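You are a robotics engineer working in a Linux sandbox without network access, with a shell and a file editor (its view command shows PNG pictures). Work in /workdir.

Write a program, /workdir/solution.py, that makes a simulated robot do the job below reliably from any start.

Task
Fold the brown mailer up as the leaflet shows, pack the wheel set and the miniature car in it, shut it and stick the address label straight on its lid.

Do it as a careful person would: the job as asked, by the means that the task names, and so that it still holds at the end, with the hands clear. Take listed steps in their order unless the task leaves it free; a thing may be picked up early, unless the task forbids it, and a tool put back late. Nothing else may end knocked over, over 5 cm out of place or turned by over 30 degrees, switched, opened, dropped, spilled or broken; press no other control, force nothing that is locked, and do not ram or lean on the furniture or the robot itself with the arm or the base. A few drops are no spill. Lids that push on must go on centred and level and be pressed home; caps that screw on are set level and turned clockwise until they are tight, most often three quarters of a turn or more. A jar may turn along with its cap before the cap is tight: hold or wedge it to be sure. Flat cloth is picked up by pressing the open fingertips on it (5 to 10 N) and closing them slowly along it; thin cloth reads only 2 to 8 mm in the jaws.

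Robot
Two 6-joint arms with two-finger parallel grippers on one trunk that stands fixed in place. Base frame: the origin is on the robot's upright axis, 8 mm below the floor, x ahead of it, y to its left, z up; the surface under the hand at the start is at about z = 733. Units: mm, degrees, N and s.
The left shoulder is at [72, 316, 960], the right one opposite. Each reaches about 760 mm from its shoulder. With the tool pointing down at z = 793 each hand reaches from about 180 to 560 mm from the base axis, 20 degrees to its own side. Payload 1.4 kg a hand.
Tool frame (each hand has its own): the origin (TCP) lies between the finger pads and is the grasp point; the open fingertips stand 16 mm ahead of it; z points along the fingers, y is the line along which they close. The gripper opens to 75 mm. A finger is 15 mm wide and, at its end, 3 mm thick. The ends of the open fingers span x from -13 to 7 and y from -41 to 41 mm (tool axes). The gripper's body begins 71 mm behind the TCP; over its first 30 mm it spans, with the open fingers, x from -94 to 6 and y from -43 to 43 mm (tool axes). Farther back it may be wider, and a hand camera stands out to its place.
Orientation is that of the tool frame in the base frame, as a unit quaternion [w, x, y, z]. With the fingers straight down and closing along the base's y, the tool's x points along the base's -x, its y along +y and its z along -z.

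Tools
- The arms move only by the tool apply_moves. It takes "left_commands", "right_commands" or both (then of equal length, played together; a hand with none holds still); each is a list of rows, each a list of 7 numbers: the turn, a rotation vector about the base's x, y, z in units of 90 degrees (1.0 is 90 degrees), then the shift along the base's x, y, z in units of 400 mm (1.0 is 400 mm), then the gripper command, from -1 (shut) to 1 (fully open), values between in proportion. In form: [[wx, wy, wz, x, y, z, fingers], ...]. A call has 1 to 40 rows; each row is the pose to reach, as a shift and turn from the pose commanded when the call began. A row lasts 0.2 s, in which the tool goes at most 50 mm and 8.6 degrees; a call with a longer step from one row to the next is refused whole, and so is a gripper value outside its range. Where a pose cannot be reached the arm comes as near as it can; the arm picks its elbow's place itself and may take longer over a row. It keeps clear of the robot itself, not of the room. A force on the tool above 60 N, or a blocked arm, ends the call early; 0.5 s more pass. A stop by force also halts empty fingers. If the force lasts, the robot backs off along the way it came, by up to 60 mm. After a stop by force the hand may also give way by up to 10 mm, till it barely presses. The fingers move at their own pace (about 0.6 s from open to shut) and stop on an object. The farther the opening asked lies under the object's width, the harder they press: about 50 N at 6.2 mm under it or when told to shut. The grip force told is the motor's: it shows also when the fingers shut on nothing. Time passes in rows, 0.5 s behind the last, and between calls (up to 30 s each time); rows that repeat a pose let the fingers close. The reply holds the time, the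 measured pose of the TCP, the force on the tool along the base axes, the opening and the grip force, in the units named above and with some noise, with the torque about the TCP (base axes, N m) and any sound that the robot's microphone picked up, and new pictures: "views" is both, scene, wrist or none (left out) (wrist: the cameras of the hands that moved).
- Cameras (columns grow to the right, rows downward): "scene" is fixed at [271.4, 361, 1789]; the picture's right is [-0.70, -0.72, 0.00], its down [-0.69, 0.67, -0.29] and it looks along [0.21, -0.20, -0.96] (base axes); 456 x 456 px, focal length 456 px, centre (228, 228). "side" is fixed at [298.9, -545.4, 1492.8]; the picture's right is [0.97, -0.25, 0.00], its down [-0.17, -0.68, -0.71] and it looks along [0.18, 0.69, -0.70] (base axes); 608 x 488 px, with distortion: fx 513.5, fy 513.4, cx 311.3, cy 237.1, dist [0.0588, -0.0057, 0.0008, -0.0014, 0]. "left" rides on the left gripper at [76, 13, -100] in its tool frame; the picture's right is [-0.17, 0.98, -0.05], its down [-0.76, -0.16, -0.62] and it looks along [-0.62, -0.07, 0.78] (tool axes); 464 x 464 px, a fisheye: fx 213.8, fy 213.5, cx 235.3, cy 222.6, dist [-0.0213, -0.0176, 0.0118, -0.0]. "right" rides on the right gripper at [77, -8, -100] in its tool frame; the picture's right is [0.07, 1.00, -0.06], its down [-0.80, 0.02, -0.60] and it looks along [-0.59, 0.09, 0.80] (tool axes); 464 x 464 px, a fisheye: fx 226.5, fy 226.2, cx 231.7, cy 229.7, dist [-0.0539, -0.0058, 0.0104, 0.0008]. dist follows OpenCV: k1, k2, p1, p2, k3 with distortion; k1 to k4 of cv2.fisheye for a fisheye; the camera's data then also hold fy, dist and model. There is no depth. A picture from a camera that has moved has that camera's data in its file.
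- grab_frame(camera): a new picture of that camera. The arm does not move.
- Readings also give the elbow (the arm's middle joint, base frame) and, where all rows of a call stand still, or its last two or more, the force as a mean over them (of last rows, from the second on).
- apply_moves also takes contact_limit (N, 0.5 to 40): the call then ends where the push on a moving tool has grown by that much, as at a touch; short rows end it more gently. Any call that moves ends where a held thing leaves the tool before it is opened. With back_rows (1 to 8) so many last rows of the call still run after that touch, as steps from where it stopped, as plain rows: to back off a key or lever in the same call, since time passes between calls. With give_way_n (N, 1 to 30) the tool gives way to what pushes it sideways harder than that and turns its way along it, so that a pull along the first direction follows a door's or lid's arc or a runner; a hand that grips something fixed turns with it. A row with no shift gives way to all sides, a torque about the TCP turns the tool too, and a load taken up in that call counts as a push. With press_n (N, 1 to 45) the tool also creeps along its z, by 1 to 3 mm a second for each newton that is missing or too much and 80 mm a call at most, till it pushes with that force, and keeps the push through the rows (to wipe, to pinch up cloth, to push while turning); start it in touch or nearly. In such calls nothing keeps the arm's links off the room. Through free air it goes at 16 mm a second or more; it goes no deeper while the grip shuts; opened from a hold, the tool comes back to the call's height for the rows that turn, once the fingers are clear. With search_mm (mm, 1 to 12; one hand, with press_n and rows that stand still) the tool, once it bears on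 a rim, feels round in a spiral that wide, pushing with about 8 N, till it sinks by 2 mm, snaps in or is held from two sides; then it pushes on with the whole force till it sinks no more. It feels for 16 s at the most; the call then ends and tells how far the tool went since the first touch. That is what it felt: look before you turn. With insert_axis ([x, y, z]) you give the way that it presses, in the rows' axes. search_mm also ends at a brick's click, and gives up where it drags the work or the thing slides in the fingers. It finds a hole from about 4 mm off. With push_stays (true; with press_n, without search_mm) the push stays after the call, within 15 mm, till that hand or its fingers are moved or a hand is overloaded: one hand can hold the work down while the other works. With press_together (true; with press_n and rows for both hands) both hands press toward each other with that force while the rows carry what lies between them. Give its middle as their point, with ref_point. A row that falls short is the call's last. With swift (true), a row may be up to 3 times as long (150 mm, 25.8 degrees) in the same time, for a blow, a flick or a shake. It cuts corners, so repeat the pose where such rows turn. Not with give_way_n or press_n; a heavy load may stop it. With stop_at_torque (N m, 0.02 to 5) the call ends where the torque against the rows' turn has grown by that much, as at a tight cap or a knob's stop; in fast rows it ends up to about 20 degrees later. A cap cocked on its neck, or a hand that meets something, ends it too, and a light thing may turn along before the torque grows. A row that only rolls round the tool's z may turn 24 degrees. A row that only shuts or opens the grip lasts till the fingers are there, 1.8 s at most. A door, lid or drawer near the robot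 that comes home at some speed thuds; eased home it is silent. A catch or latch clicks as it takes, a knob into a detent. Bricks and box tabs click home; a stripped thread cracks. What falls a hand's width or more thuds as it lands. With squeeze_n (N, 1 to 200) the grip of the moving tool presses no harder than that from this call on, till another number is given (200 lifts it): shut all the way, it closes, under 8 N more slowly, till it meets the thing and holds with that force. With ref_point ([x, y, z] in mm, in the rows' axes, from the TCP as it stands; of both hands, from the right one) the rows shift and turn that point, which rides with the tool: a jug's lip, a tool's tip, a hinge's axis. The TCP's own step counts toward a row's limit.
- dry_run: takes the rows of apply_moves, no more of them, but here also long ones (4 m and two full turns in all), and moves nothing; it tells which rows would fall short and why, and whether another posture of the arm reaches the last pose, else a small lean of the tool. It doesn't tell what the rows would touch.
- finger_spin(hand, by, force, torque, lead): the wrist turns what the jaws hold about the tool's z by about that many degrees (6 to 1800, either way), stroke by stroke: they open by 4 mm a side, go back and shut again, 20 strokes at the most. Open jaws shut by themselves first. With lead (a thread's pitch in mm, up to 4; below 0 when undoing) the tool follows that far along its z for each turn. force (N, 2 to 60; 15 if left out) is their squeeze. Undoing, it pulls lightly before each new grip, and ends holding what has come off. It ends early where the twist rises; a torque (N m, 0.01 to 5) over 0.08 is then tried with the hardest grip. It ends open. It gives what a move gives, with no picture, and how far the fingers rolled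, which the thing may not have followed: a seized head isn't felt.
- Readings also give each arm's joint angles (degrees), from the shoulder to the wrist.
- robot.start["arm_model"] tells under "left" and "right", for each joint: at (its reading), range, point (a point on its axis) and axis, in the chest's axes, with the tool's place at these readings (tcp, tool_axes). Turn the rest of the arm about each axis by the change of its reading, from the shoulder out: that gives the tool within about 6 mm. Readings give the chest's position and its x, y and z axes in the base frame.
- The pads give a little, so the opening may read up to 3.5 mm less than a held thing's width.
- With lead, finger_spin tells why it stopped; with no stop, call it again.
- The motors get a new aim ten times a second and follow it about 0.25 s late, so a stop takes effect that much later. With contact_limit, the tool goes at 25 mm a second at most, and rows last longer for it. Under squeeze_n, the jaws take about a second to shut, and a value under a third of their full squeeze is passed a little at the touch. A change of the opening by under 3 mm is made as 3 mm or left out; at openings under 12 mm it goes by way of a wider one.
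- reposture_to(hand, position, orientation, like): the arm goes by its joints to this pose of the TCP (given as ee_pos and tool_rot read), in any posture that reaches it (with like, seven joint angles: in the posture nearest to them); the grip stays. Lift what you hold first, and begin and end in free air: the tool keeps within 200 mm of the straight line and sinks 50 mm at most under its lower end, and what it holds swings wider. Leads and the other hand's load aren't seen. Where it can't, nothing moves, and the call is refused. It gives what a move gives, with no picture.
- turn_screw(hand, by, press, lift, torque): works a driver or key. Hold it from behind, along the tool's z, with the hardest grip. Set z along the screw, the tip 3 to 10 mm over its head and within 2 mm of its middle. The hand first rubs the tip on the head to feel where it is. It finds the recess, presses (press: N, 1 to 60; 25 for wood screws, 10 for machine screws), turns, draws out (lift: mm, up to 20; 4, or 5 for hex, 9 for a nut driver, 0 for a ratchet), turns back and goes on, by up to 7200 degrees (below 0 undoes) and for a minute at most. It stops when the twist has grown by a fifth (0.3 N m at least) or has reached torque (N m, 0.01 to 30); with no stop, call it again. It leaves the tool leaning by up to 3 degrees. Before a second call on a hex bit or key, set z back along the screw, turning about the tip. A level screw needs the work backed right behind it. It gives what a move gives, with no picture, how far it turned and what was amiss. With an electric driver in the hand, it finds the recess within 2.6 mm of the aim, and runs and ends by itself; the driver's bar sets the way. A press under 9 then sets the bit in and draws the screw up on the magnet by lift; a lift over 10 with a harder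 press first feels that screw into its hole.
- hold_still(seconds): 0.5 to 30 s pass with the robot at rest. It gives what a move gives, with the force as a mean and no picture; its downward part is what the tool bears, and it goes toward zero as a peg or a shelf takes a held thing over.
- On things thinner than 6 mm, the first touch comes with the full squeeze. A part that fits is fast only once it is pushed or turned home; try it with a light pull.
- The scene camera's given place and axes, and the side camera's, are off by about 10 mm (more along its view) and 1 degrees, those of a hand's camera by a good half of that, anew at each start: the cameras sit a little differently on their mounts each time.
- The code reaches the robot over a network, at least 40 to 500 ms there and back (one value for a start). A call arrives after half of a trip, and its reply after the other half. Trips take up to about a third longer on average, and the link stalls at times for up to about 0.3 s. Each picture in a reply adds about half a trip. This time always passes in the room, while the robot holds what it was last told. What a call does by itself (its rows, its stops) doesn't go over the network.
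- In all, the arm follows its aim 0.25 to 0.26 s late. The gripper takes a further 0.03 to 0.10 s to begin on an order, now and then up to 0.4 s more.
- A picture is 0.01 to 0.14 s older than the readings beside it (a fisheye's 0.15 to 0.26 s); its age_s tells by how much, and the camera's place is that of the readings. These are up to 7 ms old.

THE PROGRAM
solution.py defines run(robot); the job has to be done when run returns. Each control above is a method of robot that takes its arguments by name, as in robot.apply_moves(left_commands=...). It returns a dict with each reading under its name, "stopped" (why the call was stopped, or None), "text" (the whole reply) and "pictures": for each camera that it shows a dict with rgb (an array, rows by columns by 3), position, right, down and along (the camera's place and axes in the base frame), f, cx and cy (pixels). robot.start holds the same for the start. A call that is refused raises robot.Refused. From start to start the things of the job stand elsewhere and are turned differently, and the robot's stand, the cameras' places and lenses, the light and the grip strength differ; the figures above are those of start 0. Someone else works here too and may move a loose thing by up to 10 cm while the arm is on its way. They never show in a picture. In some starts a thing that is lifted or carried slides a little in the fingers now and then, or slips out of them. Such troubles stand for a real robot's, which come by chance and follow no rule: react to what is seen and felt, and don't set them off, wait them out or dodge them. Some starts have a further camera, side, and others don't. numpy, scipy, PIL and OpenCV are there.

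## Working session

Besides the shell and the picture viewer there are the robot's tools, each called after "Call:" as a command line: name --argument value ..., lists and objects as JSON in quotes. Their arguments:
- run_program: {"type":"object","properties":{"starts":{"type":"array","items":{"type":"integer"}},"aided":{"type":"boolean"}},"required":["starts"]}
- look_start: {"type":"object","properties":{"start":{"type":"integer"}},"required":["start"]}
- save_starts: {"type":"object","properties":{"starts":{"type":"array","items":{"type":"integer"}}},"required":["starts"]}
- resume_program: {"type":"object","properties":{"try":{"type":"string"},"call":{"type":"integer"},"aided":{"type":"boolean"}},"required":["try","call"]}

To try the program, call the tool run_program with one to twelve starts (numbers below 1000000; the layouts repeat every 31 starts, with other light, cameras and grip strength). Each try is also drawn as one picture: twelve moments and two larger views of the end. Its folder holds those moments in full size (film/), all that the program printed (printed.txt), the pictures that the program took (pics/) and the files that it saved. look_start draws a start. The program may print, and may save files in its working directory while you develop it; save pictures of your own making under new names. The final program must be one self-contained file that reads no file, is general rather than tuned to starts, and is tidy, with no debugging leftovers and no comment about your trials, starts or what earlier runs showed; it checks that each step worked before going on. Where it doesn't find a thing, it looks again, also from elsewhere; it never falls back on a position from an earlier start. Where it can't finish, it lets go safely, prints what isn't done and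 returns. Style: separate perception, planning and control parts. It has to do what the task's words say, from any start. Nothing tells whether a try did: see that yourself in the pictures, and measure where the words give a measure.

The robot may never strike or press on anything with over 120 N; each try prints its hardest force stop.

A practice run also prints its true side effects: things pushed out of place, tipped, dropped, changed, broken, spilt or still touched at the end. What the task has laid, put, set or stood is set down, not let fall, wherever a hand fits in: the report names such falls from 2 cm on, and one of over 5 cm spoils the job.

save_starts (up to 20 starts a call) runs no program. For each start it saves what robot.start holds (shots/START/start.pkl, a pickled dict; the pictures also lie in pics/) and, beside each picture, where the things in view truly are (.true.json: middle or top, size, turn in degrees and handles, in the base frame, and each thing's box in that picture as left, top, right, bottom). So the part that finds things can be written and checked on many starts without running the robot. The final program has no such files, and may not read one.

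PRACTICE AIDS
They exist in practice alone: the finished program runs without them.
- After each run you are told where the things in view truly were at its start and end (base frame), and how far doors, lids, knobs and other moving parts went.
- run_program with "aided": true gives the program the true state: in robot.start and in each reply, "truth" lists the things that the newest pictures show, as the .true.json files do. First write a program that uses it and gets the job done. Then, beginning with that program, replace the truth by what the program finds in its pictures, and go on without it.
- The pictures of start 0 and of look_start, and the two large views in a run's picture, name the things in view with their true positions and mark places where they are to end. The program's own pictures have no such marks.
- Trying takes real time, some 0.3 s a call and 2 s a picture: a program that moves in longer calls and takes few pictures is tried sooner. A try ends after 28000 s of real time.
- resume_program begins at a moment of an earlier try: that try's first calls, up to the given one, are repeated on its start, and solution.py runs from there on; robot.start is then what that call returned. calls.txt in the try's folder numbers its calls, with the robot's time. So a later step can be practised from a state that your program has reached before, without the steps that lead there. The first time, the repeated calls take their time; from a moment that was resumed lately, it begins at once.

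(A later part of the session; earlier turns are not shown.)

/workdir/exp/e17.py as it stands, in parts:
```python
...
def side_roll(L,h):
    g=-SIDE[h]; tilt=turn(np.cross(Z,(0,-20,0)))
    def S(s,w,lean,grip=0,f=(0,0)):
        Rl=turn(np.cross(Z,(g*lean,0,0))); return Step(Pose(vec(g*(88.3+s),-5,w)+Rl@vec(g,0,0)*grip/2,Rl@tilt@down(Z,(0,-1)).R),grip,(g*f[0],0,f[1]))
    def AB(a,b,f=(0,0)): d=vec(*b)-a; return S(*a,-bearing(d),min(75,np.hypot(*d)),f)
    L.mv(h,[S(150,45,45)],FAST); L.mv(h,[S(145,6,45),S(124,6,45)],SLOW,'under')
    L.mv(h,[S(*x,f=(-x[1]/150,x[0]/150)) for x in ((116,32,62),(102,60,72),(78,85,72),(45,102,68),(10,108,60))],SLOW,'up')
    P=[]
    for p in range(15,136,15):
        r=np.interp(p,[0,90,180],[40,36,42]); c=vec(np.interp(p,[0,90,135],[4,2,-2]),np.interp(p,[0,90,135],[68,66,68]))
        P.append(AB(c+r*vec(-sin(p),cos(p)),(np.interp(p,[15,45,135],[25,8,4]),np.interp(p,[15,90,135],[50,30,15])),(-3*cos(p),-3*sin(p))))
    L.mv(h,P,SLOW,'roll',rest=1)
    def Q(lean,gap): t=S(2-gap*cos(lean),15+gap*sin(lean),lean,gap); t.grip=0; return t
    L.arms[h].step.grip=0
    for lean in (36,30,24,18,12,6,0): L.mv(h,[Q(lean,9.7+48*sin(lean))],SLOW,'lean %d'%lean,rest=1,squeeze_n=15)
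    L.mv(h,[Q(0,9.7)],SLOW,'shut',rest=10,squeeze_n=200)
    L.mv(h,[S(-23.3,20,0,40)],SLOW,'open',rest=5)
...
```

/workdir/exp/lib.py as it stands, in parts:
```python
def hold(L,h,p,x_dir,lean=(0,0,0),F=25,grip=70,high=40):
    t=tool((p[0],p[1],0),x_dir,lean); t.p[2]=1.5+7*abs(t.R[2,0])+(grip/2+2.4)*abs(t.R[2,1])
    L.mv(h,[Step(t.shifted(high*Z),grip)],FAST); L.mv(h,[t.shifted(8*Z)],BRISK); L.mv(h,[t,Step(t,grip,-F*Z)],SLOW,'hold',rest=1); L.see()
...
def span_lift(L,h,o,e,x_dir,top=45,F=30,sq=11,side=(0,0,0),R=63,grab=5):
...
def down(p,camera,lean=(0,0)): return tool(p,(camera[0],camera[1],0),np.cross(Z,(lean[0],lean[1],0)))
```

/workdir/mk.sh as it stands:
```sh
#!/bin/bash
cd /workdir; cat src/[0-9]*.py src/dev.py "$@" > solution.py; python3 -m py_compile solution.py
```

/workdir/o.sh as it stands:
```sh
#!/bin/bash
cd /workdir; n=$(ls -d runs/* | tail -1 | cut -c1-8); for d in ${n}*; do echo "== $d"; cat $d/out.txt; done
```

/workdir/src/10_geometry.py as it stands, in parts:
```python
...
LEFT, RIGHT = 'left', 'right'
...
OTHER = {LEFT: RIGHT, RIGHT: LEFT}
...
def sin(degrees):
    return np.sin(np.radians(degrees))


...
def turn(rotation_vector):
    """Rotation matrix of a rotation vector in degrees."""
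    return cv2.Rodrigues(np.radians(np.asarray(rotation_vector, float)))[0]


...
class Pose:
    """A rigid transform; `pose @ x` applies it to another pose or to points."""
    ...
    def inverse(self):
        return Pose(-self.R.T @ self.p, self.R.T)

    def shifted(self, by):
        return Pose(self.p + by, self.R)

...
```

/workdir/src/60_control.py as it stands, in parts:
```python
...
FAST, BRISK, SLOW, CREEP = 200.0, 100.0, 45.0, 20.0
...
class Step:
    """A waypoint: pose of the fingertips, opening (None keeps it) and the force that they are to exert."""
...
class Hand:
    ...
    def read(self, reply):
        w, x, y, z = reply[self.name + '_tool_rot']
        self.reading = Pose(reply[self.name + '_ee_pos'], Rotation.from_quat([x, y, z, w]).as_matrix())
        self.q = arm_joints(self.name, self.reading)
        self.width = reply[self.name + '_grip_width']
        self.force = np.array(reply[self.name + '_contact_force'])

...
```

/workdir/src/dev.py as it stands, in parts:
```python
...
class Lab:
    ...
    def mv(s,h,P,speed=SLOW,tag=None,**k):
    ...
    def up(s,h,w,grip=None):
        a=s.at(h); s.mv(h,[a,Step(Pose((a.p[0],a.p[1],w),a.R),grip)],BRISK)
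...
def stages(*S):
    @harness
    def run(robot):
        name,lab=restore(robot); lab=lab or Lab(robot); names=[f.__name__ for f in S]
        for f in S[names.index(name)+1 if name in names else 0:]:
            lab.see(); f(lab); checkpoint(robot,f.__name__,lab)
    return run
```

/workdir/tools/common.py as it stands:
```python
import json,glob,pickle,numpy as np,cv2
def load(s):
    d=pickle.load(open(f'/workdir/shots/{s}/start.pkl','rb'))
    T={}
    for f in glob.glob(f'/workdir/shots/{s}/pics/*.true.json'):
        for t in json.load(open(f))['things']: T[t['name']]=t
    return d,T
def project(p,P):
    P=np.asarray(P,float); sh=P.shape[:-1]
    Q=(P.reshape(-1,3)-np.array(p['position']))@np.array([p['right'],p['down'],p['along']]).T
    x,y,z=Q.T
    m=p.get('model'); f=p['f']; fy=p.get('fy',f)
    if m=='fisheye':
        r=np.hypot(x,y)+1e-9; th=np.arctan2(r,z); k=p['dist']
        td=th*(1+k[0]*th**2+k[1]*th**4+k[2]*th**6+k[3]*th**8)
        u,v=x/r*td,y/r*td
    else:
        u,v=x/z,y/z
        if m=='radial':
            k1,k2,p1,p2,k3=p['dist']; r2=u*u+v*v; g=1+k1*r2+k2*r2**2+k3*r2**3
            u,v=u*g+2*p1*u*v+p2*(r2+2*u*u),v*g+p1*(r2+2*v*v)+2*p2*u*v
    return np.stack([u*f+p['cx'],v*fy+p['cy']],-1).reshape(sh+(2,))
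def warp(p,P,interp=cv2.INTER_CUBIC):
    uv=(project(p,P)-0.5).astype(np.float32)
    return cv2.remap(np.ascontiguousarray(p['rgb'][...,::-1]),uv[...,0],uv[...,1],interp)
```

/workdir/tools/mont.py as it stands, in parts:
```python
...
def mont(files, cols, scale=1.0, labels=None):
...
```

```bash
cd /workdir && ./o.sh
```

```text
== runs/031_start8
resumed lift_l 029_start8 0.20
#76 under l [-220   -5    3] e[-8  0 -3] F[4 0 0] w0 box [420, -4, 719] -89 t0 B=69 F=69 lfe=80 lT=-2 lI=8 rfe=-1
#77 up l [-98  -4 110] e[0 1 2] F[ 1 -2  2] w0 box [420, -4, 719] -89 t0 F=69 lbe=81 lfe=82 lO=72 lT=9 lI=28 rfe=-1
#78 roll l [-78  -4  29] e[-3  1  1] F[ 0  1 -4] w42 box [420, -4, 719] -89 t0 F=69 lbe=90 lfe=90 lO=90 lT=12 lI=127 rfe=-1
#79 lean 36 l [-75  -5  29] e[0 0 3] F[ 3  2 -6] w35 box [420, -4, 719] -89 t0 F=69 lbe=90 lfe=90 lO=90 lT=14 lI=128 rfe=-1
#80 lean 30 l [-76  -5  30] e[0 0 6] F[ 3  2 -5] w31 box [420, -4, 719] -89 t0 F=69 lbe=90 lfe=90 lO=90 lT=20 lI=125 rfe=-1
#81 lean 24 l [-76  -4  30] e[1 1 9] F[ 2  2 -6] w29 box [420, -4, 719] -89 t0 F=69 lbe=90 lfe=90 lO=90 lT=24 lI=123 rfe=-1
#82 lean 18 l [-76  -4  31] e[ 2  1 12] F[ 3  3 -9] w28 box [420, -4, 719] -89 t0 F=69 lbe=90 lfe=89 lO=90 lT=28 lI=120 rfe=-1
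#83 lean 12 l [-77  -4  31] e[ 4  1 14] F[  3   3 -12] w26 box [420, -4, 719] -89 t0 F=69 lbe=90 lfe=89 lO=90 lT=32 lI=118 rfe=-1
#84 lean 6 l [-77  -4  32] e[ 6  1 16] F[  3   3 -10] w26 box [420, -4, 719] -89 t0 B=66 F=69 lbe=89 lfe=89 lO=90 lT=35 lI=116 rfe=-1
#85 lean 0 l [-78  -4  32] e[ 8  1 17] F[  3   3 -10] w25 box [420, -4, 719] -89 t0 B=66 F=69 lbe=89 lfe=89 lO=90 lT=38 lI=115 rfe=-1
#86 shut l [-79  -4  32] e[ 6  1 17] F[ 1  3 -8] w21 box [420, -4, 719] -89 t0 B=66 F=69 lbe=90 lfe=89 lO=90 lT=40 lI=117 rfe=-1
#87 open l [-75   0  33] e[10  5 13] F[ 0  0 -2] w40 box [420, -4, 719] -89 t0 B=66 F=69 lbe=89 lfe=89 lO=89 lT=31 lI=110 rfe=-1
== checkpoint roll_l call 87 t=230
```

```bash
cd /workdir && cat >> exp/e17.py <<'EOF'
def lift_r(L):
    L.up(LEFT,90); L.up(RIGHT,90); L.mv(RIGHT,[down((190,-10,90),(0,-1),(0,-15))],FAST); L.mv(LEFT,[down((-170,-10,60),(0,-1),(-25,-15))],FAST)
    span_lift(L,RIGHT,(158.1,-8,0),(1,0,0),(0,-1,0),42,R=62,side=np.cross(Z,(0,-22,0)))
    hold(L,LEFT,(-125,0),(0,-1,0),np.cross(Z,(-30,-15,0)),grip=0,F=25,high=40)
def roll_r(L): side_roll(L,RIGHT)
run=stages(ears_l,lift_r,roll_r)
EOF
./mk.sh exp/lib.py exp/e17.py
```

```text
(no output)
```

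Call:
resume_program --try "028_start8" --call 66 --aided true

```text
start 8: the program ran to its end; ended at 239 s after 27 calls; force stops 0; side effects: swap box left side is still touched; picture: runs/032_start8/film.png
truly, at the start (base frame, mm): brown mailer middle [442.0, -12.0, 719.0], turned -100.0 degrees; wheel set middle [705.0, 207.0, 727.0], turned -59.0 degrees; brown mailer inside top [446.0, -13.0, 721.0], turned -100.0 degrees; miniature car middle [430.0, 376.0, 728.0], turned 141.0 degrees; address label middle [439.0, -373.0, 793.0], turned -86.0 degrees; brown mailer left front ear middle [378.0, 109.0, 719.0], turned to -0.0 degrees (shut 90.0, open 0.0); brown mailer right front ear middle [341.0, -105.0, 719.0], turned to -0.0 degrees (shut 90.0, open 0.0); brown mailer left inner wall middle [474.0, 174.0, 719.0], turned to 0.0 degrees (shut 90.0, open 0.0); brown mailer left wall top middle [469.0, 140.0, 719.0], turned to 0.0 degrees (shut 90.0, open 0.0); brown mailer left outer wall middle [463.0, 106.0, 719.0], turned to -0.0 degrees (shut 90.0, open 0.0); brown mailer right wall top middle [416.0, -165.0, 719.0], turned to 0.0 degrees (shut 90.0, open 0.0); brown mailer right outer wall middle [422.0, -131.0, 719.0], turned to -0.0 degrees (shut 90.0, open 0.0); brown mailer right inner wall middle [410.0, -199.0, 719.0], turned to 0.0 degrees (shut 90.0, open 0.0); brown mailer front wall middle [359.0, 2.0, 719.0], turned to 0.0 degrees (shut 90.0, open 0.0); brown mailer right back ear middle [506.0, -134.0, 719.0], turned to 0.0 degrees (shut 90.0, open 0.0); brown mailer left back ear middle [543.0, 80.0, 719.0], turned to 0.0 degrees (shut 90.0, open 0.0)
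truly, at the end (base frame, mm): brown mailer middle [419.0, -4.0, 720.0], turned -89.0 degrees; wheel set middle [705.0, 207.0, 727.0], turned -59.0 degrees; brown mailer inside top [423.0, -4.0, 721.0], turned -89.0 degrees; miniature car middle [430.0, 376.0, 728.0], turned 141.0 degrees; address label middle [453.0, -356.0, 793.0], turned -94.0 degrees; brown mailer left outer wall middle [416.0, 116.0, 719.0], turned to -0.0 degrees (shut 90.0, open 0.0); brown mailer left wall top middle [416.0, 150.0, 719.0], turned to 0.3 degrees (shut 90.0, open 0.0); brown mailer right outer wall middle [422.0, -124.0, 720.0], turned to -0.0 degrees (shut 90.0, open 0.0); brown mailer left inner wall middle [415.0, 185.0, 720.0], turned to 0.0 degrees (shut 90.0, open 0.0); brown mailer right front ear middle [357.0, -114.0, 747.0], turned to -1.2 degrees (shut 90.0, open 0.0); brown mailer left front ear middle [374.0, 85.0, 756.0], turned to 75.6 degrees (shut 90.0, open 0.0); brown mailer left back ear middle [465.0, 90.0, 756.0], turned to 69.0 degrees (shut 90.0, open 0.0); brown mailer right wall top middle [423.0, -159.0, 720.0], turned to 0.4 degrees (shut 90.0, open 0.0); brown mailer right back ear middle [489.0, -111.0, 746.0], turned to -0.3 degrees (shut 90.0, open 0.0); brown mailer front wall middle [355.0, -6.0, 749.0], turned to 69.3 degrees (shut 90.0, open 0.0); brown mailer right inner wall middle [424.0, -193.0, 727.0], turned to 12.8 degrees (shut 90.0, open 0.0)
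truly, parts that move: brown mailer left front ear turns from 90 (shut) to 0 (open) degrees: -0 at the start, -0 to 75.6 on the way, 75.6 at the end; brown mailer right front ear turns from 90 (shut) to 0 (open) degrees: -0 at the start, -1.2 to -0 on the way, -1.2 at the end; brown mailer left inner wall turns from 90 (shut) to 0 (open) degrees: 0 at the start, 0 to 0 on the way, 0 at the end; brown mailer left wall top turns from 90 (shut) to 0 (open) degrees: 0 at the start, 0 to 0.3 on the way, 0.3 at the end; brown mailer left outer wall turns from 90 (shut) to 0 (open) degrees: -0 at the start, -0 to 0.7 on the way, -0 at the end; brown mailer right wall top turns from 90 (shut) to 0 (open) degrees: 0 at the start, 0 to 2.8 on the way, 0.4 at the end; brown mailer right outer wall turns from 90 (shut) to 0 (open) degrees: -0 at the start, -0.1 to -0 on the way, -0 at the end; brown mailer right inner wall turns from 90 (shut) to 0 (open) degrees: 0 at the start, 0 to 40 on the way, 12.8 at the end
```

```bash
cd /workdir && ./o.sh
```

```text
== runs/032_start8
resumed ears_l 028_start8 0.10
#73 shut r [189 -10   3] e[ 4 -2  1] F[ -1   3 -14] w68 box [419, -5, 720] -89 t0 lbe=69 lfe=76 rfe=-1
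#74 rolled r [179 -12  21] e[ 1 -4 -4] F[ -1   0 -32] w62 box [419, -4, 720] -89 t0 lbe=69 lfe=76 rfe=-1 rT=3 rI=40
#77 off r [193  -8  55] e[-2  0 -2] F[ 2 -3  1] w73 box [419, -4, 720] -89 t0 lbe=69 lfe=76 rfe=-1 rI=13
#80 hold l [-127   -4    1] e[-2 -4 -3] F[  2   0 -27] w0 box [419, -4, 719] -89 t0 lbe=69 lfe=76 rfe=-1 rI=13
== checkpoint lift_r call 80 t=210
#82 under r [226  22  31] e[14 27 25] F[ -6   5 -15] w0 box [419, -4, 719] -89 t0 lbe=69 lfe=76 rI=13
#83 up r [ 98  -8 108] e[-1 -3  0] F[-1  0  3] w0 box [419, -4, 719] -89 t0 lbe=69 lfe=76 rfe=-1 rI=13
#84 roll r [ 87 -11  17] e[ 11  -6 -10] F[-1  2 -2] w42 box [419, -4, 719] -89 t0 F=69 lbe=69 lfe=76 rfe=-1 rI=13
#85 lean 36 r [75 -5 24] e[ 0  0 -2] F[ 0  0 -1] w24 box [419, -4, 720] -89 t0 F=69 lbe=69 lfe=76 rfe=-1 rI=13
#86 lean 30 r [76 -4 23] e[0 1 0] F[ 0 -1  0] w0 box [419, -4, 720] -89 t0 F=69 lbe=69 lfe=76 rfe=-1 rI=13
#87 lean 24 r [77 -4 20] e[ 0  1 -1] F[0 0 1] w0 box [419, -4, 720] -89 t0 F=69 lbe=69 lfe=76 rfe=-1 rI=13
#88 lean 18 r [79 -5 19] e[0 0 1] F[-1  1  0] w0 box [419, -4, 720] -89 t0 F=69 lbe=69 lfe=76 rfe=-1 rI=13
#89 lean 12 r [80 -4 17] e[0 1 0] F[0 1 0] w0 box [419, -4, 720] -89 t0 F=69 lbe=69 lfe=76 rfe=-1 rI=13
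#90 lean 6 r [83 -5 16] e[0 0 0] F[-1  1  0] w0 box [419, -4, 720] -89 t0 F=69 lbe=69 lfe=76 rfe=-1 rI=13
#91 lean 0 r [86 -4 16] e[0 1 1] F[-1  1  0] w0 box [419, -4, 720] -89 t0 F=69 lbe=69 lfe=76 rfe=-1 rI=13
#92 shut r [86 -4 16] e[0 1 1] F[-1  0  0] w0 box [419, -4, 720] -89 t0 F=69 lbe=69 lfe=76 rfe=-1 rI=13
#93 open r [86 -5 18] e[ 1  0 -2] F[ 0 -1  1] w40 box [419, -4, 720] -89 t0 F=69 lbe=69 lfe=76 rfe=-1 rI=13
== checkpoint roll_r call 93 t=239
```

```bash
cd /workdir && python3 - <<'EOF'
import sys; sys.path.insert(0,'tools')
from common import *; from mont import mont
ims=[]
for s in range(31):
    d,T=load(s); m=T['brown mailer']; z=m['centre'][2]
    y,x=np.meshgrid(np.arange(750,-750,-6.),np.arange(1000,100,-6.))
    im=warp(d['pictures']['scene'],np.dstack([x,y,0*x+z])).copy()
    for n,c in (('address label',(0,0,255)),('wheel set',(255,0,0)),('miniature car',(0,128,255))):
        if n in T: p=T[n]['centre']; cv2.circle(im,(int((750-p[1])/6),int((1000-p[0])/6)),5,c,2)
    for yy in (300,-300): cv2.circle(im,(int((750-yy)/6),int((1000-60)/6)),int(535/6),(0,255,0),1)
    ims.append(im)
cv2.imwrite('v/a.png',mont(ims,6,1,list(range(31))))
print(sorted(set(k for s in range(31) for k in load(s)[1] if 'mailer' not in k)))
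EOF
```

```text
['address label', 'crate cover', 'grape jelly jar', 'label feeder', 'lemon jelly jar', 'miniature car', 'peach jelly jar', 'wheel set']
```

View /workdir/v/a.png

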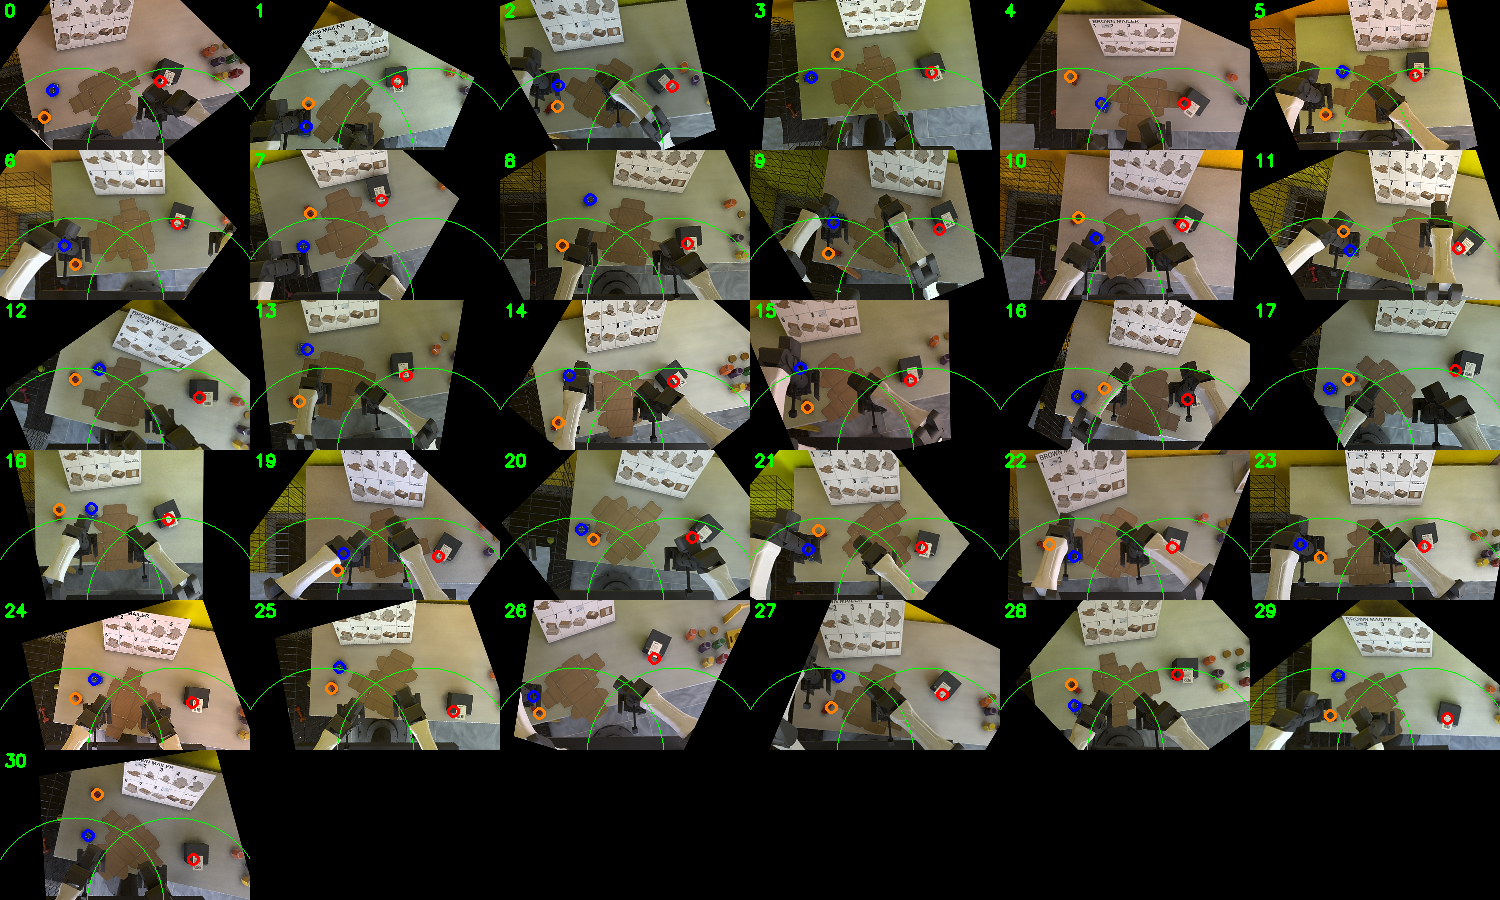

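```bash
cd /workdir && cat >> exp/e17.py <<'EOF'
def turn_a(L): pass
def lift_l2(L):
    L.mv(LEFT,[down((-190,-10,90),(0,-1),(0,-15))],FAST)
    span_lift(L,LEFT,(-158.1,-8,0),(-1,0,0),(0,-1,0),45,R=62,side=np.cross(Z,(0,-22,0)))
    L.mv(RIGHT,[down((170,-10,100),(0,-1),(25,-15))],FAST)
    hold(L,RIGHT,(125,0),(0,-1,0),np.cross(Z,(20,-15,0)),grip=0,F=25,high=40)
run=stages(turn_a,lift_l2,roll_l)
EOF
./mk.sh exp/lib.py exp/e17.py
```

```text
(no output)
```

Call:
resume_program --try "028_start8" --call 50 --aided true

```text
start 8: the program ran to its end; ended at 182 s after 25 calls; force stops 0; side effects: swap box right side is still touched; picture: runs/033_start8/film.png
truly, at the start (base frame, mm): brown mailer middle [442.0, -12.0, 719.0], turned -100.0 degrees; wheel set middle [705.0, 207.0, 727.0], turned -59.0 degrees; brown mailer inside top [446.0, -13.0, 721.0], turned -100.0 degrees; miniature car middle [430.0, 376.0, 728.0], turned 141.0 degrees; address label middle [439.0, -373.0, 793.0], turned -86.0 degrees; brown mailer left front ear middle [378.0, 109.0, 719.0], turned to -0.0 degrees (shut 90.0, open 0.0); brown mailer right front ear middle [341.0, -105.0, 719.0], turned to -0.0 degrees (shut 90.0, open 0.0); brown mailer left inner wall middle [474.0, 174.0, 719.0], turned to 0.0 degrees (shut 90.0, open 0.0); brown mailer left wall top middle [469.0, 140.0, 719.0], turned to 0.0 degrees (shut 90.0, open 0.0); brown mailer left outer wall middle [463.0, 106.0, 719.0], turned to -0.0 degrees (shut 90.0, open 0.0); brown mailer right wall top middle [416.0, -165.0, 719.0], turned to 0.0 degrees (shut 90.0, open 0.0); brown mailer right outer wall middle [422.0, -131.0, 719.0], turned to -0.0 degrees (shut 90.0, open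 0.0); brown mailer right inner wall middle [410.0, -199.0, 719.0], turned to 0.0 degrees (shut 90.0, open 0.0); brown mailer front wall middle [359.0, 2.0, 719.0], turned to 0.0 degrees (shut 90.0, open 0.0); brown mailer right back ear middle [506.0, -134.0, 719.0], turned to 0.0 degrees (shut 90.0, open 0.0); brown mailer left back ear middle [543.0, 80.0, 719.0], turned to 0.0 degrees (shut 90.0, open 0.0)
truly, at the end (base frame, mm): brown mailer middle [419.0, -4.0, 719.0], turned -89.0 degrees; wheel set middle [705.0, 207.0, 727.0], turned -59.0 degrees; brown mailer inside top [423.0, -4.0, 721.0], turned -89.0 degrees; miniature car middle [430.0, 376.0, 728.0], turned 141.0 degrees; address label middle [439.0, -373.0, 793.0], turned -86.0 degrees; brown mailer right outer wall middle [422.0, -124.0, 719.0], turned to -0.0 degrees (shut 90.0, open 0.0); brown mailer right wall top middle [423.0, -159.0, 719.0], turned to 0.4 degrees (shut 90.0, open 0.0); brown mailer left outer wall middle [417.0, 116.0, 720.0], turned to -0.0 degrees (shut 90.0, open 0.0); brown mailer left front ear middle [357.0, 103.0, 749.0], turned to -1.2 degrees (shut 90.0, open 0.0); brown mailer right front ear middle [362.0, -114.0, 749.0], turned to -1.2 degrees (shut 90.0, open 0.0); brown mailer right inner wall middle [424.0, -193.0, 720.0], turned to -0.0 degrees (shut 90.0, open 0.0); brown mailer right back ear middle [485.0, -111.0, 748.0], turned to -0.3 degrees (shut 90.0, open 0.0); brown mailer left wall top middle [416.0, 151.0, 720.0], turned to 1.1 degrees (shut 90.0, open 0.0); brown mailer left back ear middle [480.0, 106.0, 748.0], turned to -0.3 degrees (shut 90.0, open 0.0); brown mailer front wall middle [360.0, -5.0, 750.0], turned to 78.6 degrees (shut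 90.0, open 0.0); brown mailer left inner wall middle [415.0, 182.0, 732.0], turned to 22.2 degrees (shut 90.0, open 0.0)
truly, parts that move: brown mailer left front ear turns from 90 (shut) to 0 (open) degrees: -0 at the start, -1.2 to -0 on the way, -1.2 at the end; brown mailer right front ear turns from 90 (shut) to 0 (open) degrees: -0 at the start, -1.2 to -0 on the way, -1.2 at the end; brown mailer left inner wall turns from 90 (shut) to 0 (open) degrees: 0 at the start, 0 to 44.3 on the way, 22.2 at the end; brown mailer left wall top turns from 90 (shut) to 0 (open) degrees: 0 at the start, -0.1 to 1.1 on the way, 1.1 at the end; brown mailer left outer wall turns from 90 (shut) to 0 (open) degrees: -0 at the start, -0.5 to 0.8 on the way, -0 at the end; brown mailer right wall top turns from 90 (shut) to 0 (open) degrees: 0 at the start, 0 to 0.4 on the way, 0.4 at the end; brown mailer right outer wall turns from 90 (shut) to 0 (open) degrees: -0 at the start, -0 to -0 on the way, -0 at the end; brown mailer right inner wall turns from 90 (shut) to 0 (open) degrees: 0 at the start, 0 to 0 on the way, -0 at the end
```

```bash
cd /workdir && ./o.sh
```

```text
== runs/033_start8
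resumed turn_a 028_start8 0.00
#54 shut l [-189  -12    1] e[-4 -4 -2] F[  1   1 -13] w68 box [419, -4, 720] -89 t0 B=71 F=79 lfe=-1
#55 rolled l [-179  -13   24] e[-3 -5 -2] F[  3   1 -32] w63 box [419, -4, 720] -89 t0 B=71 F=79 lfe=-1 lI=44
#58 off l [-194   -9   55] e[ 1 -1 -2] F[1 2 0] w74 box [419, -4, 720] -89 t0 B=71 F=79 lfe=-1 lI=15
#62 hold r [127  -4   2] e[ 2 -4 -2] F[  0   1 -27] w0 box [419, -4, 720] -89 t0 lfe=-1 lI=15 rfe=-1
== checkpoint lift_l2 call 62 t=154
#64 under l [-214   -5    5] e[-2  0 -1] F[2 1 1] w0 box [419, -4, 720] -89 t0 lfe=-1 lI=15 rfe=-1
#65 up l [-97  -7 109] e[ 1 -2  1] F[0 0 0] w0 box [419, -4, 720] -89 t0 lfe=-1 lT=1 lI=22 rfe=-1
#66 roll l [-89 -13  16] e[-13  -8 -12] F[ 0  0 -1] w42 box [419, -4, 719] -89 t0 F=79 lfe=-1 lT=1 lI=22 rfe=-1
#67 lean 36 l [-78  -7  22] e[-3 -2 -4] F[0 1 0] w30 box [419, -4, 719] -89 t0 F=79 lfe=-1 lT=1 lI=22 rfe=-1
#68 lean 30 l [-76  -5  23] e[-1  0 -1] F[0 2 0] w0 box [419, -4, 719] -89 t0 F=79 lfe=-1 lT=1 lI=22 rfe=-1
#69 lean 24 l [-78  -6  20] e[-1 -1 -1] F[0 0 0] w0 box [419, -4, 719] -89 t0 F=79 lfe=-1 lT=1 lI=22 rfe=-1
#70 lean 18 l [-79  -4  20] e[0 1 1] F[ 0 -1  0] w0 box [419, -4, 719] -89 t0 F=79 lfe=-1 lT=1 lI=22 rfe=-1
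#71 lean 12 l [-81  -5  18] e[0 0 1] F[2 1 0] w0 box [419, -4, 719] -89 t0 F=79 lfe=-1 lT=1 lI=22 rfe=-1
#72 lean 6 l [-83  -5  17] e[0 0 1] F[1 1 0] w0 box [419, -4, 719] -89 t0 F=79 lfe=-1 lT=1 lI=22 rfe=-1
#73 lean 0 l [-86  -3  15] e[0 2 0] F[-1 -1  2] w0 box [419, -4, 719] -89 t0 F=79 lfe=-1 lT=1 lI=22 rfe=-1
#74 shut l [-86  -4  15] e[0 1 0] F[1 0 0] w0 box [419, -4, 719] -89 t0 F=79 lfe=-1 lT=1 lI=22 rfe=-1
#75 open l [-86  -6  18] e[-1 -1 -2] F[-1  0  2] w40 box [419, -4, 719] -89 t0 F=79 lfe=-1 lT=1 lI=22 rfe=-1
== checkpoint roll_l call 75 t=182
```

```bash
cd /workdir && python3 - <<'EOF'
s=open('/workdir/exp/e17.py').read()
s=s.replace("L.mv(h,[S(150,45,45)],FAST); L.mv(h,[S(145,6,45),S(124,6,45)],SLOW,'under')","L.mv(h,[S(145,45,30)],FAST); L.mv(h,[S(140,4,30),S(124,4,30)],SLOW,'under'); L.mv(h,[S(114,12,38),S(106,24,50)],SLOW,'up1')")
s=s.replace("((116,32,62),(102,60,72),(78,85,72),(45,102,68),(10,108,60))","((98,42,62),(80,68,70),(50,90,68),(12,103,60))")
s=s.replace("for lean in (36,30,24,18,12,6,0): L.mv(h,[Q(lean,9.7+48*sin(lean))]","for lean in (30,15,0): L.mv(h,[Q(l,9.7+48*sin(l)) for l in (lean+7,lean)]")
open('/workdir/exp/e17.py','w').write(s)
EOF
./mk.sh exp/lib.py exp/e17.py
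```

```text
(no output)
```

Call:
resume_program --try "033_start8" --call 62 --aided true

```text
start 8: the program ran to its end; ended at 179 s after 10 calls; force stops 0; side effects: swap box right side is still touched; picture: runs/034_start8/film.png
truly, at the start (base frame, mm): brown mailer middle [442.0, -12.0, 719.0], turned -100.0 degrees; wheel set middle [705.0, 207.0, 727.0], turned -59.0 degrees; brown mailer inside top [446.0, -13.0, 721.0], turned -100.0 degrees; miniature car middle [430.0, 376.0, 728.0], turned 141.0 degrees; address label middle [439.0, -373.0, 793.0], turned -86.0 degrees; brown mailer left front ear middle [378.0, 109.0, 719.0], turned to -0.0 degrees (shut 90.0, open 0.0); brown mailer right front ear middle [341.0, -105.0, 719.0], turned to -0.0 degrees (shut 90.0, open 0.0); brown mailer left inner wall middle [474.0, 174.0, 719.0], turned to 0.0 degrees (shut 90.0, open 0.0); brown mailer left wall top middle [469.0, 140.0, 719.0], turned to 0.0 degrees (shut 90.0, open 0.0); brown mailer left outer wall middle [463.0, 106.0, 719.0], turned to -0.0 degrees (shut 90.0, open 0.0); brown mailer right wall top middle [416.0, -165.0, 719.0], turned to 0.0 degrees (shut 90.0, open 0.0); brown mailer right outer wall middle [422.0, -131.0, 719.0], turned to -0.0 degrees (shut 90.0, open 0.0); brown mailer right inner wall middle [410.0, -199.0, 719.0], turned to 0.0 degrees (shut 90.0, open 0.0); brown mailer front wall middle [359.0, 2.0, 719.0], turned to 0.0 degrees (shut 90.0, open 0.0); brown mailer right back ear middle [506.0, -134.0, 719.0], turned to 0.0 degrees (shut 90.0, open 0.0); brown mailer left back ear middle [543.0, 80.0, 719.0], turned to 0.0 degrees (shut 90.0, open 0.0)
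truly, at the end (base frame, mm): brown mailer middle [419.0, -4.0, 719.0], turned -89.0 degrees; wheel set middle [705.0, 207.0, 727.0], turned -59.0 degrees; brown mailer inside top [423.0, -4.0, 721.0], turned -89.0 degrees; miniature car middle [430.0, 376.0, 728.0], turned 141.0 degrees; address label middle [439.0, -373.0, 793.0], turned -86.0 degrees; brown mailer right outer wall middle [422.0, -124.0, 719.0], turned to -0.0 degrees (shut 90.0, open 0.0); brown mailer right wall top middle [423.0, -159.0, 719.0], turned to 0.5 degrees (shut 90.0, open 0.0); brown mailer left outer wall middle [417.0, 116.0, 720.0], turned to -0.0 degrees (shut 90.0, open 0.0); brown mailer left front ear middle [357.0, 103.0, 749.0], turned to -1.2 degrees (shut 90.0, open 0.0); brown mailer right front ear middle [362.0, -114.0, 749.0], turned to -1.2 degrees (shut 90.0, open 0.0); brown mailer right inner wall middle [424.0, -193.0, 720.0], turned to -0.0 degrees (shut 90.0, open 0.0); brown mailer right back ear middle [485.0, -111.0, 748.0], turned to -0.3 degrees (shut 90.0, open 0.0); brown mailer left back ear middle [480.0, 106.0, 748.0], turned to -0.3 degrees (shut 90.0, open 0.0); brown mailer left wall top middle [416.0, 151.0, 720.0], turned to 3.5 degrees (shut 90.0, open 0.0); brown mailer front wall middle [360.0, -5.0, 750.0], turned to 78.6 degrees (shut 90.0, open 0.0); brown mailer left inner wall middle [415.0, 180.0, 736.0], turned to 28.7 degrees (shut 90.0, open 0.0)
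truly, parts that move: brown mailer left front ear turns from 90 (shut) to 0 (open) degrees: -0 at the start, -1.2 to -0 on the way, -1.2 at the end; brown mailer right front ear turns from 90 (shut) to 0 (open) degrees: -0 at the start, -1.2 to -0 on the way, -1.2 at the end; brown mailer left inner wall turns from 90 (shut) to 0 (open) degrees: 0 at the start, 0 to 44.3 on the way, 28.7 at the end; brown mailer left wall top turns from 90 (shut) to 0 (open) degrees: 0 at the start, -0.6 to 5 on the way, 3.5 at the end; brown mailer left outer wall turns from 90 (shut) to 0 (open) degrees: -0 at the start, -0.1 to 2.4 on the way, -0 at the end; brown mailer right wall top turns from 90 (shut) to 0 (open) degrees: 0 at the start, 0 to 0.5 on the way, 0.5 at the end; brown mailer right outer wall turns from 90 (shut) to 0 (open) degrees: -0 at the start, -0 to -0 on the way, -0 at the end; brown mailer right inner wall turns from 90 (shut) to 0 (open) degrees: 0 at the start, 0 to 0 on the way, -0 at the end
```

```bash
cd /workdir && ./o.sh
```

```text
== runs/034_start8
resumed lift_l2 033_start8 0.40
#64 under l [-216   -6    3] e[-4 -1 -1] F[ 1 -1  1] w0 box [419, -4, 720] -89 t0 lfe=-1 lI=15 rfe=-1
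#65 up1 l [-199   -5   22] e[-4  0 -2] F[ 0  0 -2] w0 box [419, -4, 719] -89 t0 lfe=-1 lO=2 lT=5 lI=28 rfe=-1
#66 up l [-98  -6 104] e[ 2 -1  1] F[ 0 -1  1] w0 box [419, -4, 720] -89 t0 lfe=-1 lT=4 lI=29 rfe=-1
#67 roll l [-88 -13  16] e[-13  -8 -12] F[ 0  1 -2] w42 box [419, -4, 719] -89 t0 F=79 lfe=-1 lT=4 lI=29 rfe=-1
#68 lean 30 l [-76  -5  23] e[0 0 0] F[-1 -3  1] w8 box [419, -4, 719] -89 t0 F=79 lfe=-1 lT=4 lI=29 rfe=-1
#69 lean 15 l [-80  -4  19] e[0 1 1] F[ 1  1 -1] w1 box [419, -4, 719] -89 t0 F=79 lfe=-1 lT=4 lI=29 rfe=-1
#70 lean 0 l [-86  -4  16] e[0 1 1] F[1 1 0] w1 box [419, -4, 719] -89 t0 F=79 lfe=-1 lT=4 lI=29 rfe=-1
#71 shut l [-86  -4  16] e[0 1 1] F[ 1  0 -1] w1 box [419, -4, 719] -89 t0 F=79 lfe=-1 lT=4 lI=29 rfe=-1
#72 open l [-85  -3  19] e[ 0  2 -1] F[ 1 -1  0] w40 box [419, -4, 719] -89 t0 F=79 lfe=-1 lT=4 lI=29 rfe=-1
== checkpoint roll_l call 72 t=179
```

```bash
cd /workdir
python3 - <<'EOF'
s=open('/workdir/exp/e17.py').read()
s=s.replace("""L.mv(h,[S(145,45,30)],FAST); L.mv(h,[S(140,4,30),S(124,4,30)],SLOW,'under'); L.mv(h,[S(114,12,38),S(106,24,50)],SLOW,'up1')""",
"""L.up(h,80); L.mv(h,[S(150,45,30)],FAST); L.mv(h,[S(148,4,30)],SLOW)
    o=OTHER[h]; L.up(o,90); t=down((-g*45,-55,25),(-g,0),(-g*25,0)); L.mv(o,[Step(t.shifted(60*Z-12*Y),60)],FAST); L.mv(o,[t.shifted(-8*Y),Step(t,0)],BRISK,'pinch',rest=3)
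    piv=Pose((-g*88,0,0)); L.mv(o,[piv@Pose(R=turn(-g*8*Y))@piv.inverse()@t],SLOW,'tilt',rest=1)
    L.mv(h,[S(120,4,35),S(112,15,45)],SLOW,'under')
    L.mv(None,{o:[t,Step(t,0,-20*Z)],h:[S(104,30,55),S(98,42,62)]},SLOW,'held')""")
s=s.replace("((98,42,62),(80,68,70),(50,90,68),(12,103,60))","((80,66,70),(50,88,68),(12,100,60))")
s=s.replace("    L.mv(h,P,SLOW,'roll',rest=1)","    for k in range(0,9,2): L.mv(h,P[k:k+2],SLOW,'roll',rest=1)")
s=s[:s.index('def lift_r')]+'run=stages(ears_l,roll_l)\n'
open('/workdir/exp/e18.py','w').write(s)
EOF
./mk.sh exp/lib.py exp/e18.py
```

```text
(no output)
```

Call:
resume_program --try "028_start8" --call 66 --aided true

```text
start 8: the program ran to its end; ended at 223 s after 20 calls; force stops 0; side effects: swap box front is still touched; picture: runs/035_start8/film.png
truly, at the start (base frame, mm): brown mailer middle [442.0, -12.0, 719.0], turned -100.0 degrees; wheel set middle [705.0, 207.0, 727.0], turned -59.0 degrees; brown mailer inside top [446.0, -13.0, 721.0], turned -100.0 degrees; miniature car middle [430.0, 376.0, 728.0], turned 141.0 degrees; address label middle [439.0, -373.0, 793.0], turned -86.0 degrees; brown mailer left front ear middle [378.0, 109.0, 719.0], turned to -0.0 degrees (shut 90.0, open 0.0); brown mailer right front ear middle [341.0, -105.0, 719.0], turned to -0.0 degrees (shut 90.0, open 0.0); brown mailer left inner wall middle [474.0, 174.0, 719.0], turned to 0.0 degrees (shut 90.0, open 0.0); brown mailer left wall top middle [469.0, 140.0, 719.0], turned to 0.0 degrees (shut 90.0, open 0.0); brown mailer left outer wall middle [463.0, 106.0, 719.0], turned to -0.0 degrees (shut 90.0, open 0.0); brown mailer right wall top middle [416.0, -165.0, 719.0], turned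 to 0.0 degrees (shut 90.0, open 0.0); brown mailer right outer wall middle [422.0, -131.0, 719.0], turned to -0.0 degrees (shut 90.0, open 0.0); brown mailer right inner wall middle [410.0, -199.0, 719.0], turned to 0.0 degrees (shut 90.0, open 0.0); brown mailer front wall middle [359.0, 2.0, 719.0], turned to 0.0 degrees (shut 90.0, open 0.0); brown mailer right back ear middle [506.0, -134.0, 719.0], turned to 0.0 degrees (shut 90.0, open 0.0); brown mailer left back ear middle [543.0, 80.0, 719.0], turned to 0.0 degrees (shut 90.0, open 0.0)
truly, at the end (base frame, mm): brown mailer middle [419.0, -4.0, 720.0], turned -89.0 degrees; wheel set middle [705.0, 207.0, 727.0], turned -59.0 degrees; brown mailer inside top [423.0, -4.0, 721.0], turned -89.0 degrees; miniature car middle [430.0, 376.0, 728.0], turned 141.0 degrees; address label middle [439.0, -373.0, 793.0], turned -86.0 degrees; brown mailer left front ear middle [388.0, 81.0, 750.0], turned to 89.1 degrees (shut 90.0, open 0.0); brown mailer left outer wall middle [418.0, 116.0, 721.0], turned to 2.7 degrees (shut 90.0, open 0.0); brown mailer front wall middle [365.0, -4.0, 751.0], turned to 89.8 degrees (shut 90.0, open 0.0); brown mailer right front ear middle [366.0, -113.0, 750.0], turned to -1.2 degrees (shut 90.0, open 0.0); brown mailer left back ear middle [465.0, 90.0, 756.0], turned to 69.0 degrees (shut 90.0, open 0.0); brown mailer left wall top middle [418.0, 151.0, 724.0], turned to 30.6 degrees (shut 90.0, open 0.0); brown mailer right outer wall middle [420.0, -124.0, 720.0], turned to 0.8 degrees (shut 90.0, open 0.0); brown mailer left inner wall middle [417.0, 180.0, 743.0], turned to -1.1 degrees (shut 90.0, open 0.0); brown mailer back wall middle [487.0, -3.0, 748.0], turned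 to 63.4 degrees (shut 90.0, open 0.0); brown mailer right wall top middle [420.0, -158.0, 721.0], turned to 1.3 degrees (shut 90.0, open 0.0); brown mailer left lid wing middle [523.0, 98.0, 823.0], turned to 0.4 degrees (shut 90.0, open 0.0)
truly, parts that move: brown mailer left front ear turns from 90 (shut) to 0 (open) degrees: -0 at the start, -0 to 98 on the way, 89.1 at the end; brown mailer right front ear turns from 90 (shut) to 0 (open) degrees: -0 at the start, -1.2 to -0 on the way, -1.2 at the end; brown mailer left inner wall turns from 90 (shut) to 0 (open) degrees: 0 at the start, -1.1 to 10.4 on the way, -1.1 at the end; brown mailer left wall top turns from 90 (shut) to 0 (open) degrees: 0 at the start, 0 to 30.6 on the way, 30.6 at the end; brown mailer left outer wall turns from 90 (shut) to 0 (open) degrees: -0 at the start, -0 to 15.9 on the way, 2.7 at the end; brown mailer right wall top turns from 90 (shut) to 0 (open) degrees: 0 at the start, 0 to 4.8 on the way, 1.3 at the end; brown mailer right outer wall turns from 90 (shut) to 0 (open) degrees: -0 at the start, -0 to 2.7 on the way, 0.8 at the end; brown mailer right inner wall turns from 90 (shut) to 0 (open) degrees: 0 at the start, 0 to 0.1 on the way, 0.1 at the end
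```

```bash
cd /workdir && ./o.sh
```

```text
== runs/035_start8
resumed ears_l 028_start8 0.10
#72 pinch r [ 44 -55  27] e[-1  0  2] F[0 1 0] w2 box [418, -4, 720] -89 t1 B=63 F=89 lfe=76 rfe=-1
#73 tilt r [ 49 -54  36] e[0 1 5] F[ 1 -1 -8] w2 box [419, -5, 736] -90 t7 B=63 F=90 lfe=76 rfe=-1 rO=3 rT=5
#74 under l [-202   -6   13] e[-2 -1 -2] F[ 1 -1 -1] w0 box [419, -5, 736] -90 t7 B=63 F=90 lbe=69 lfe=76 lO=2 rfe=-1 rO=3 rT=5
#75 held r [ 44 -54  27] e[-1  1  2] F[ -5   2 -23] w2 l [-188   -7   38] e[-2 -2 -4] F[ 1  0 -1] w0 box [419, -4, 719] -89 t0 B=63 F=89 lbe=69 lfe=76 lO=16 lT=12 lI=10 rfe=-1 rT=1
#76 up l [-98  -6 101] e[ 2 -1  1] F[0 0 2] w0 box [419, -4, 720] -89 t0 B=63 F=89 lbe=69 lfe=78 lO=3 lT=31 lI=-1 rfe=-1 rT=1
#77 roll l [-85  -8  73] e[ 4 -3  0] F[1 0 0] w64 box [419, -4, 720] -89 t0 B=63 F=90 lbe=69 lfe=78 lO=3 lT=31 lI=-1 rfe=-1 rT=1
#78 roll l [-77 -13  52] e[  0  -8 -10] F[0 0 1] w61 box [419, -4, 720] -89 t0 B=63 F=90 lbe=69 lfe=80 lO=3 lT=31 lI=-1 rfe=-1 rT=1
#79 roll l [-83 -15  34] e[ -8 -10 -14] F[1 0 1] w54 box [419, -4, 720] -89 t0 B=63 F=90 lbe=69 lfe=80 lO=3 lT=31 lI=-1 rfe=-1 rT=1
#80 roll l [-87 -12  21] e[-13  -7 -13] F[0 0 0] w47 box [419, -4, 720] -89 t0 B=63 F=90 lbe=69 lfe=80 lO=3 lT=31 lI=-1 rfe=-1 rT=1
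#81 roll l [-88 -11  17] e[-12  -6 -11] F[ 0  0 -2] w42 box [419, -4, 720] -89 t0 B=63 F=90 lbe=69 lfe=79 lO=3 lT=31 lI=-1 rfe=-1 rT=1
#82 lean 30 l [-74  -6  22] e[ 1 -1 -1] F[-2 -2  1] w19 box [419, -4, 720] -89 t0 B=63 F=90 lbe=69 lfe=98 lO=3 lT=31 lI=-1 rfe=-1 rT=1
#83 lean 15 l [-79  -5  21] e[0 0 3] F[ 0  1 -5] w9 box [419, -4, 720] -89 t0 B=63 F=90 lbe=69 lfe=94 lO=3 lT=31 lI=-1 rfe=-1 rT=1
#84 lean 0 l [-86  -5  20] e[0 0 5] F[ 2  1 -3] w2 box [419, -4, 720] -89 t0 B=63 F=90 lbe=69 lfe=89 lO=3 lT=31 lI=-1 rfe=-1 rT=1
#85 shut l [-86  -5  20] e[0 0 5] F[ 1  1 -2] w2 box [419, -4, 720] -89 t0 B=63 F=90 lbe=69 lfe=89 lO=3 lT=31 lI=-1 rfe=-1 rT=1
#86 open l [-85  -4  22] e[0 1 2] F[1 0 0] w40 box [419, -4, 720] -89 t0 B=63 F=90 lbe=69 lfe=89 lO=3 lT=31 lI=-1 rfe=-1 rT=1
== checkpoint roll_l call 86 t=223
```

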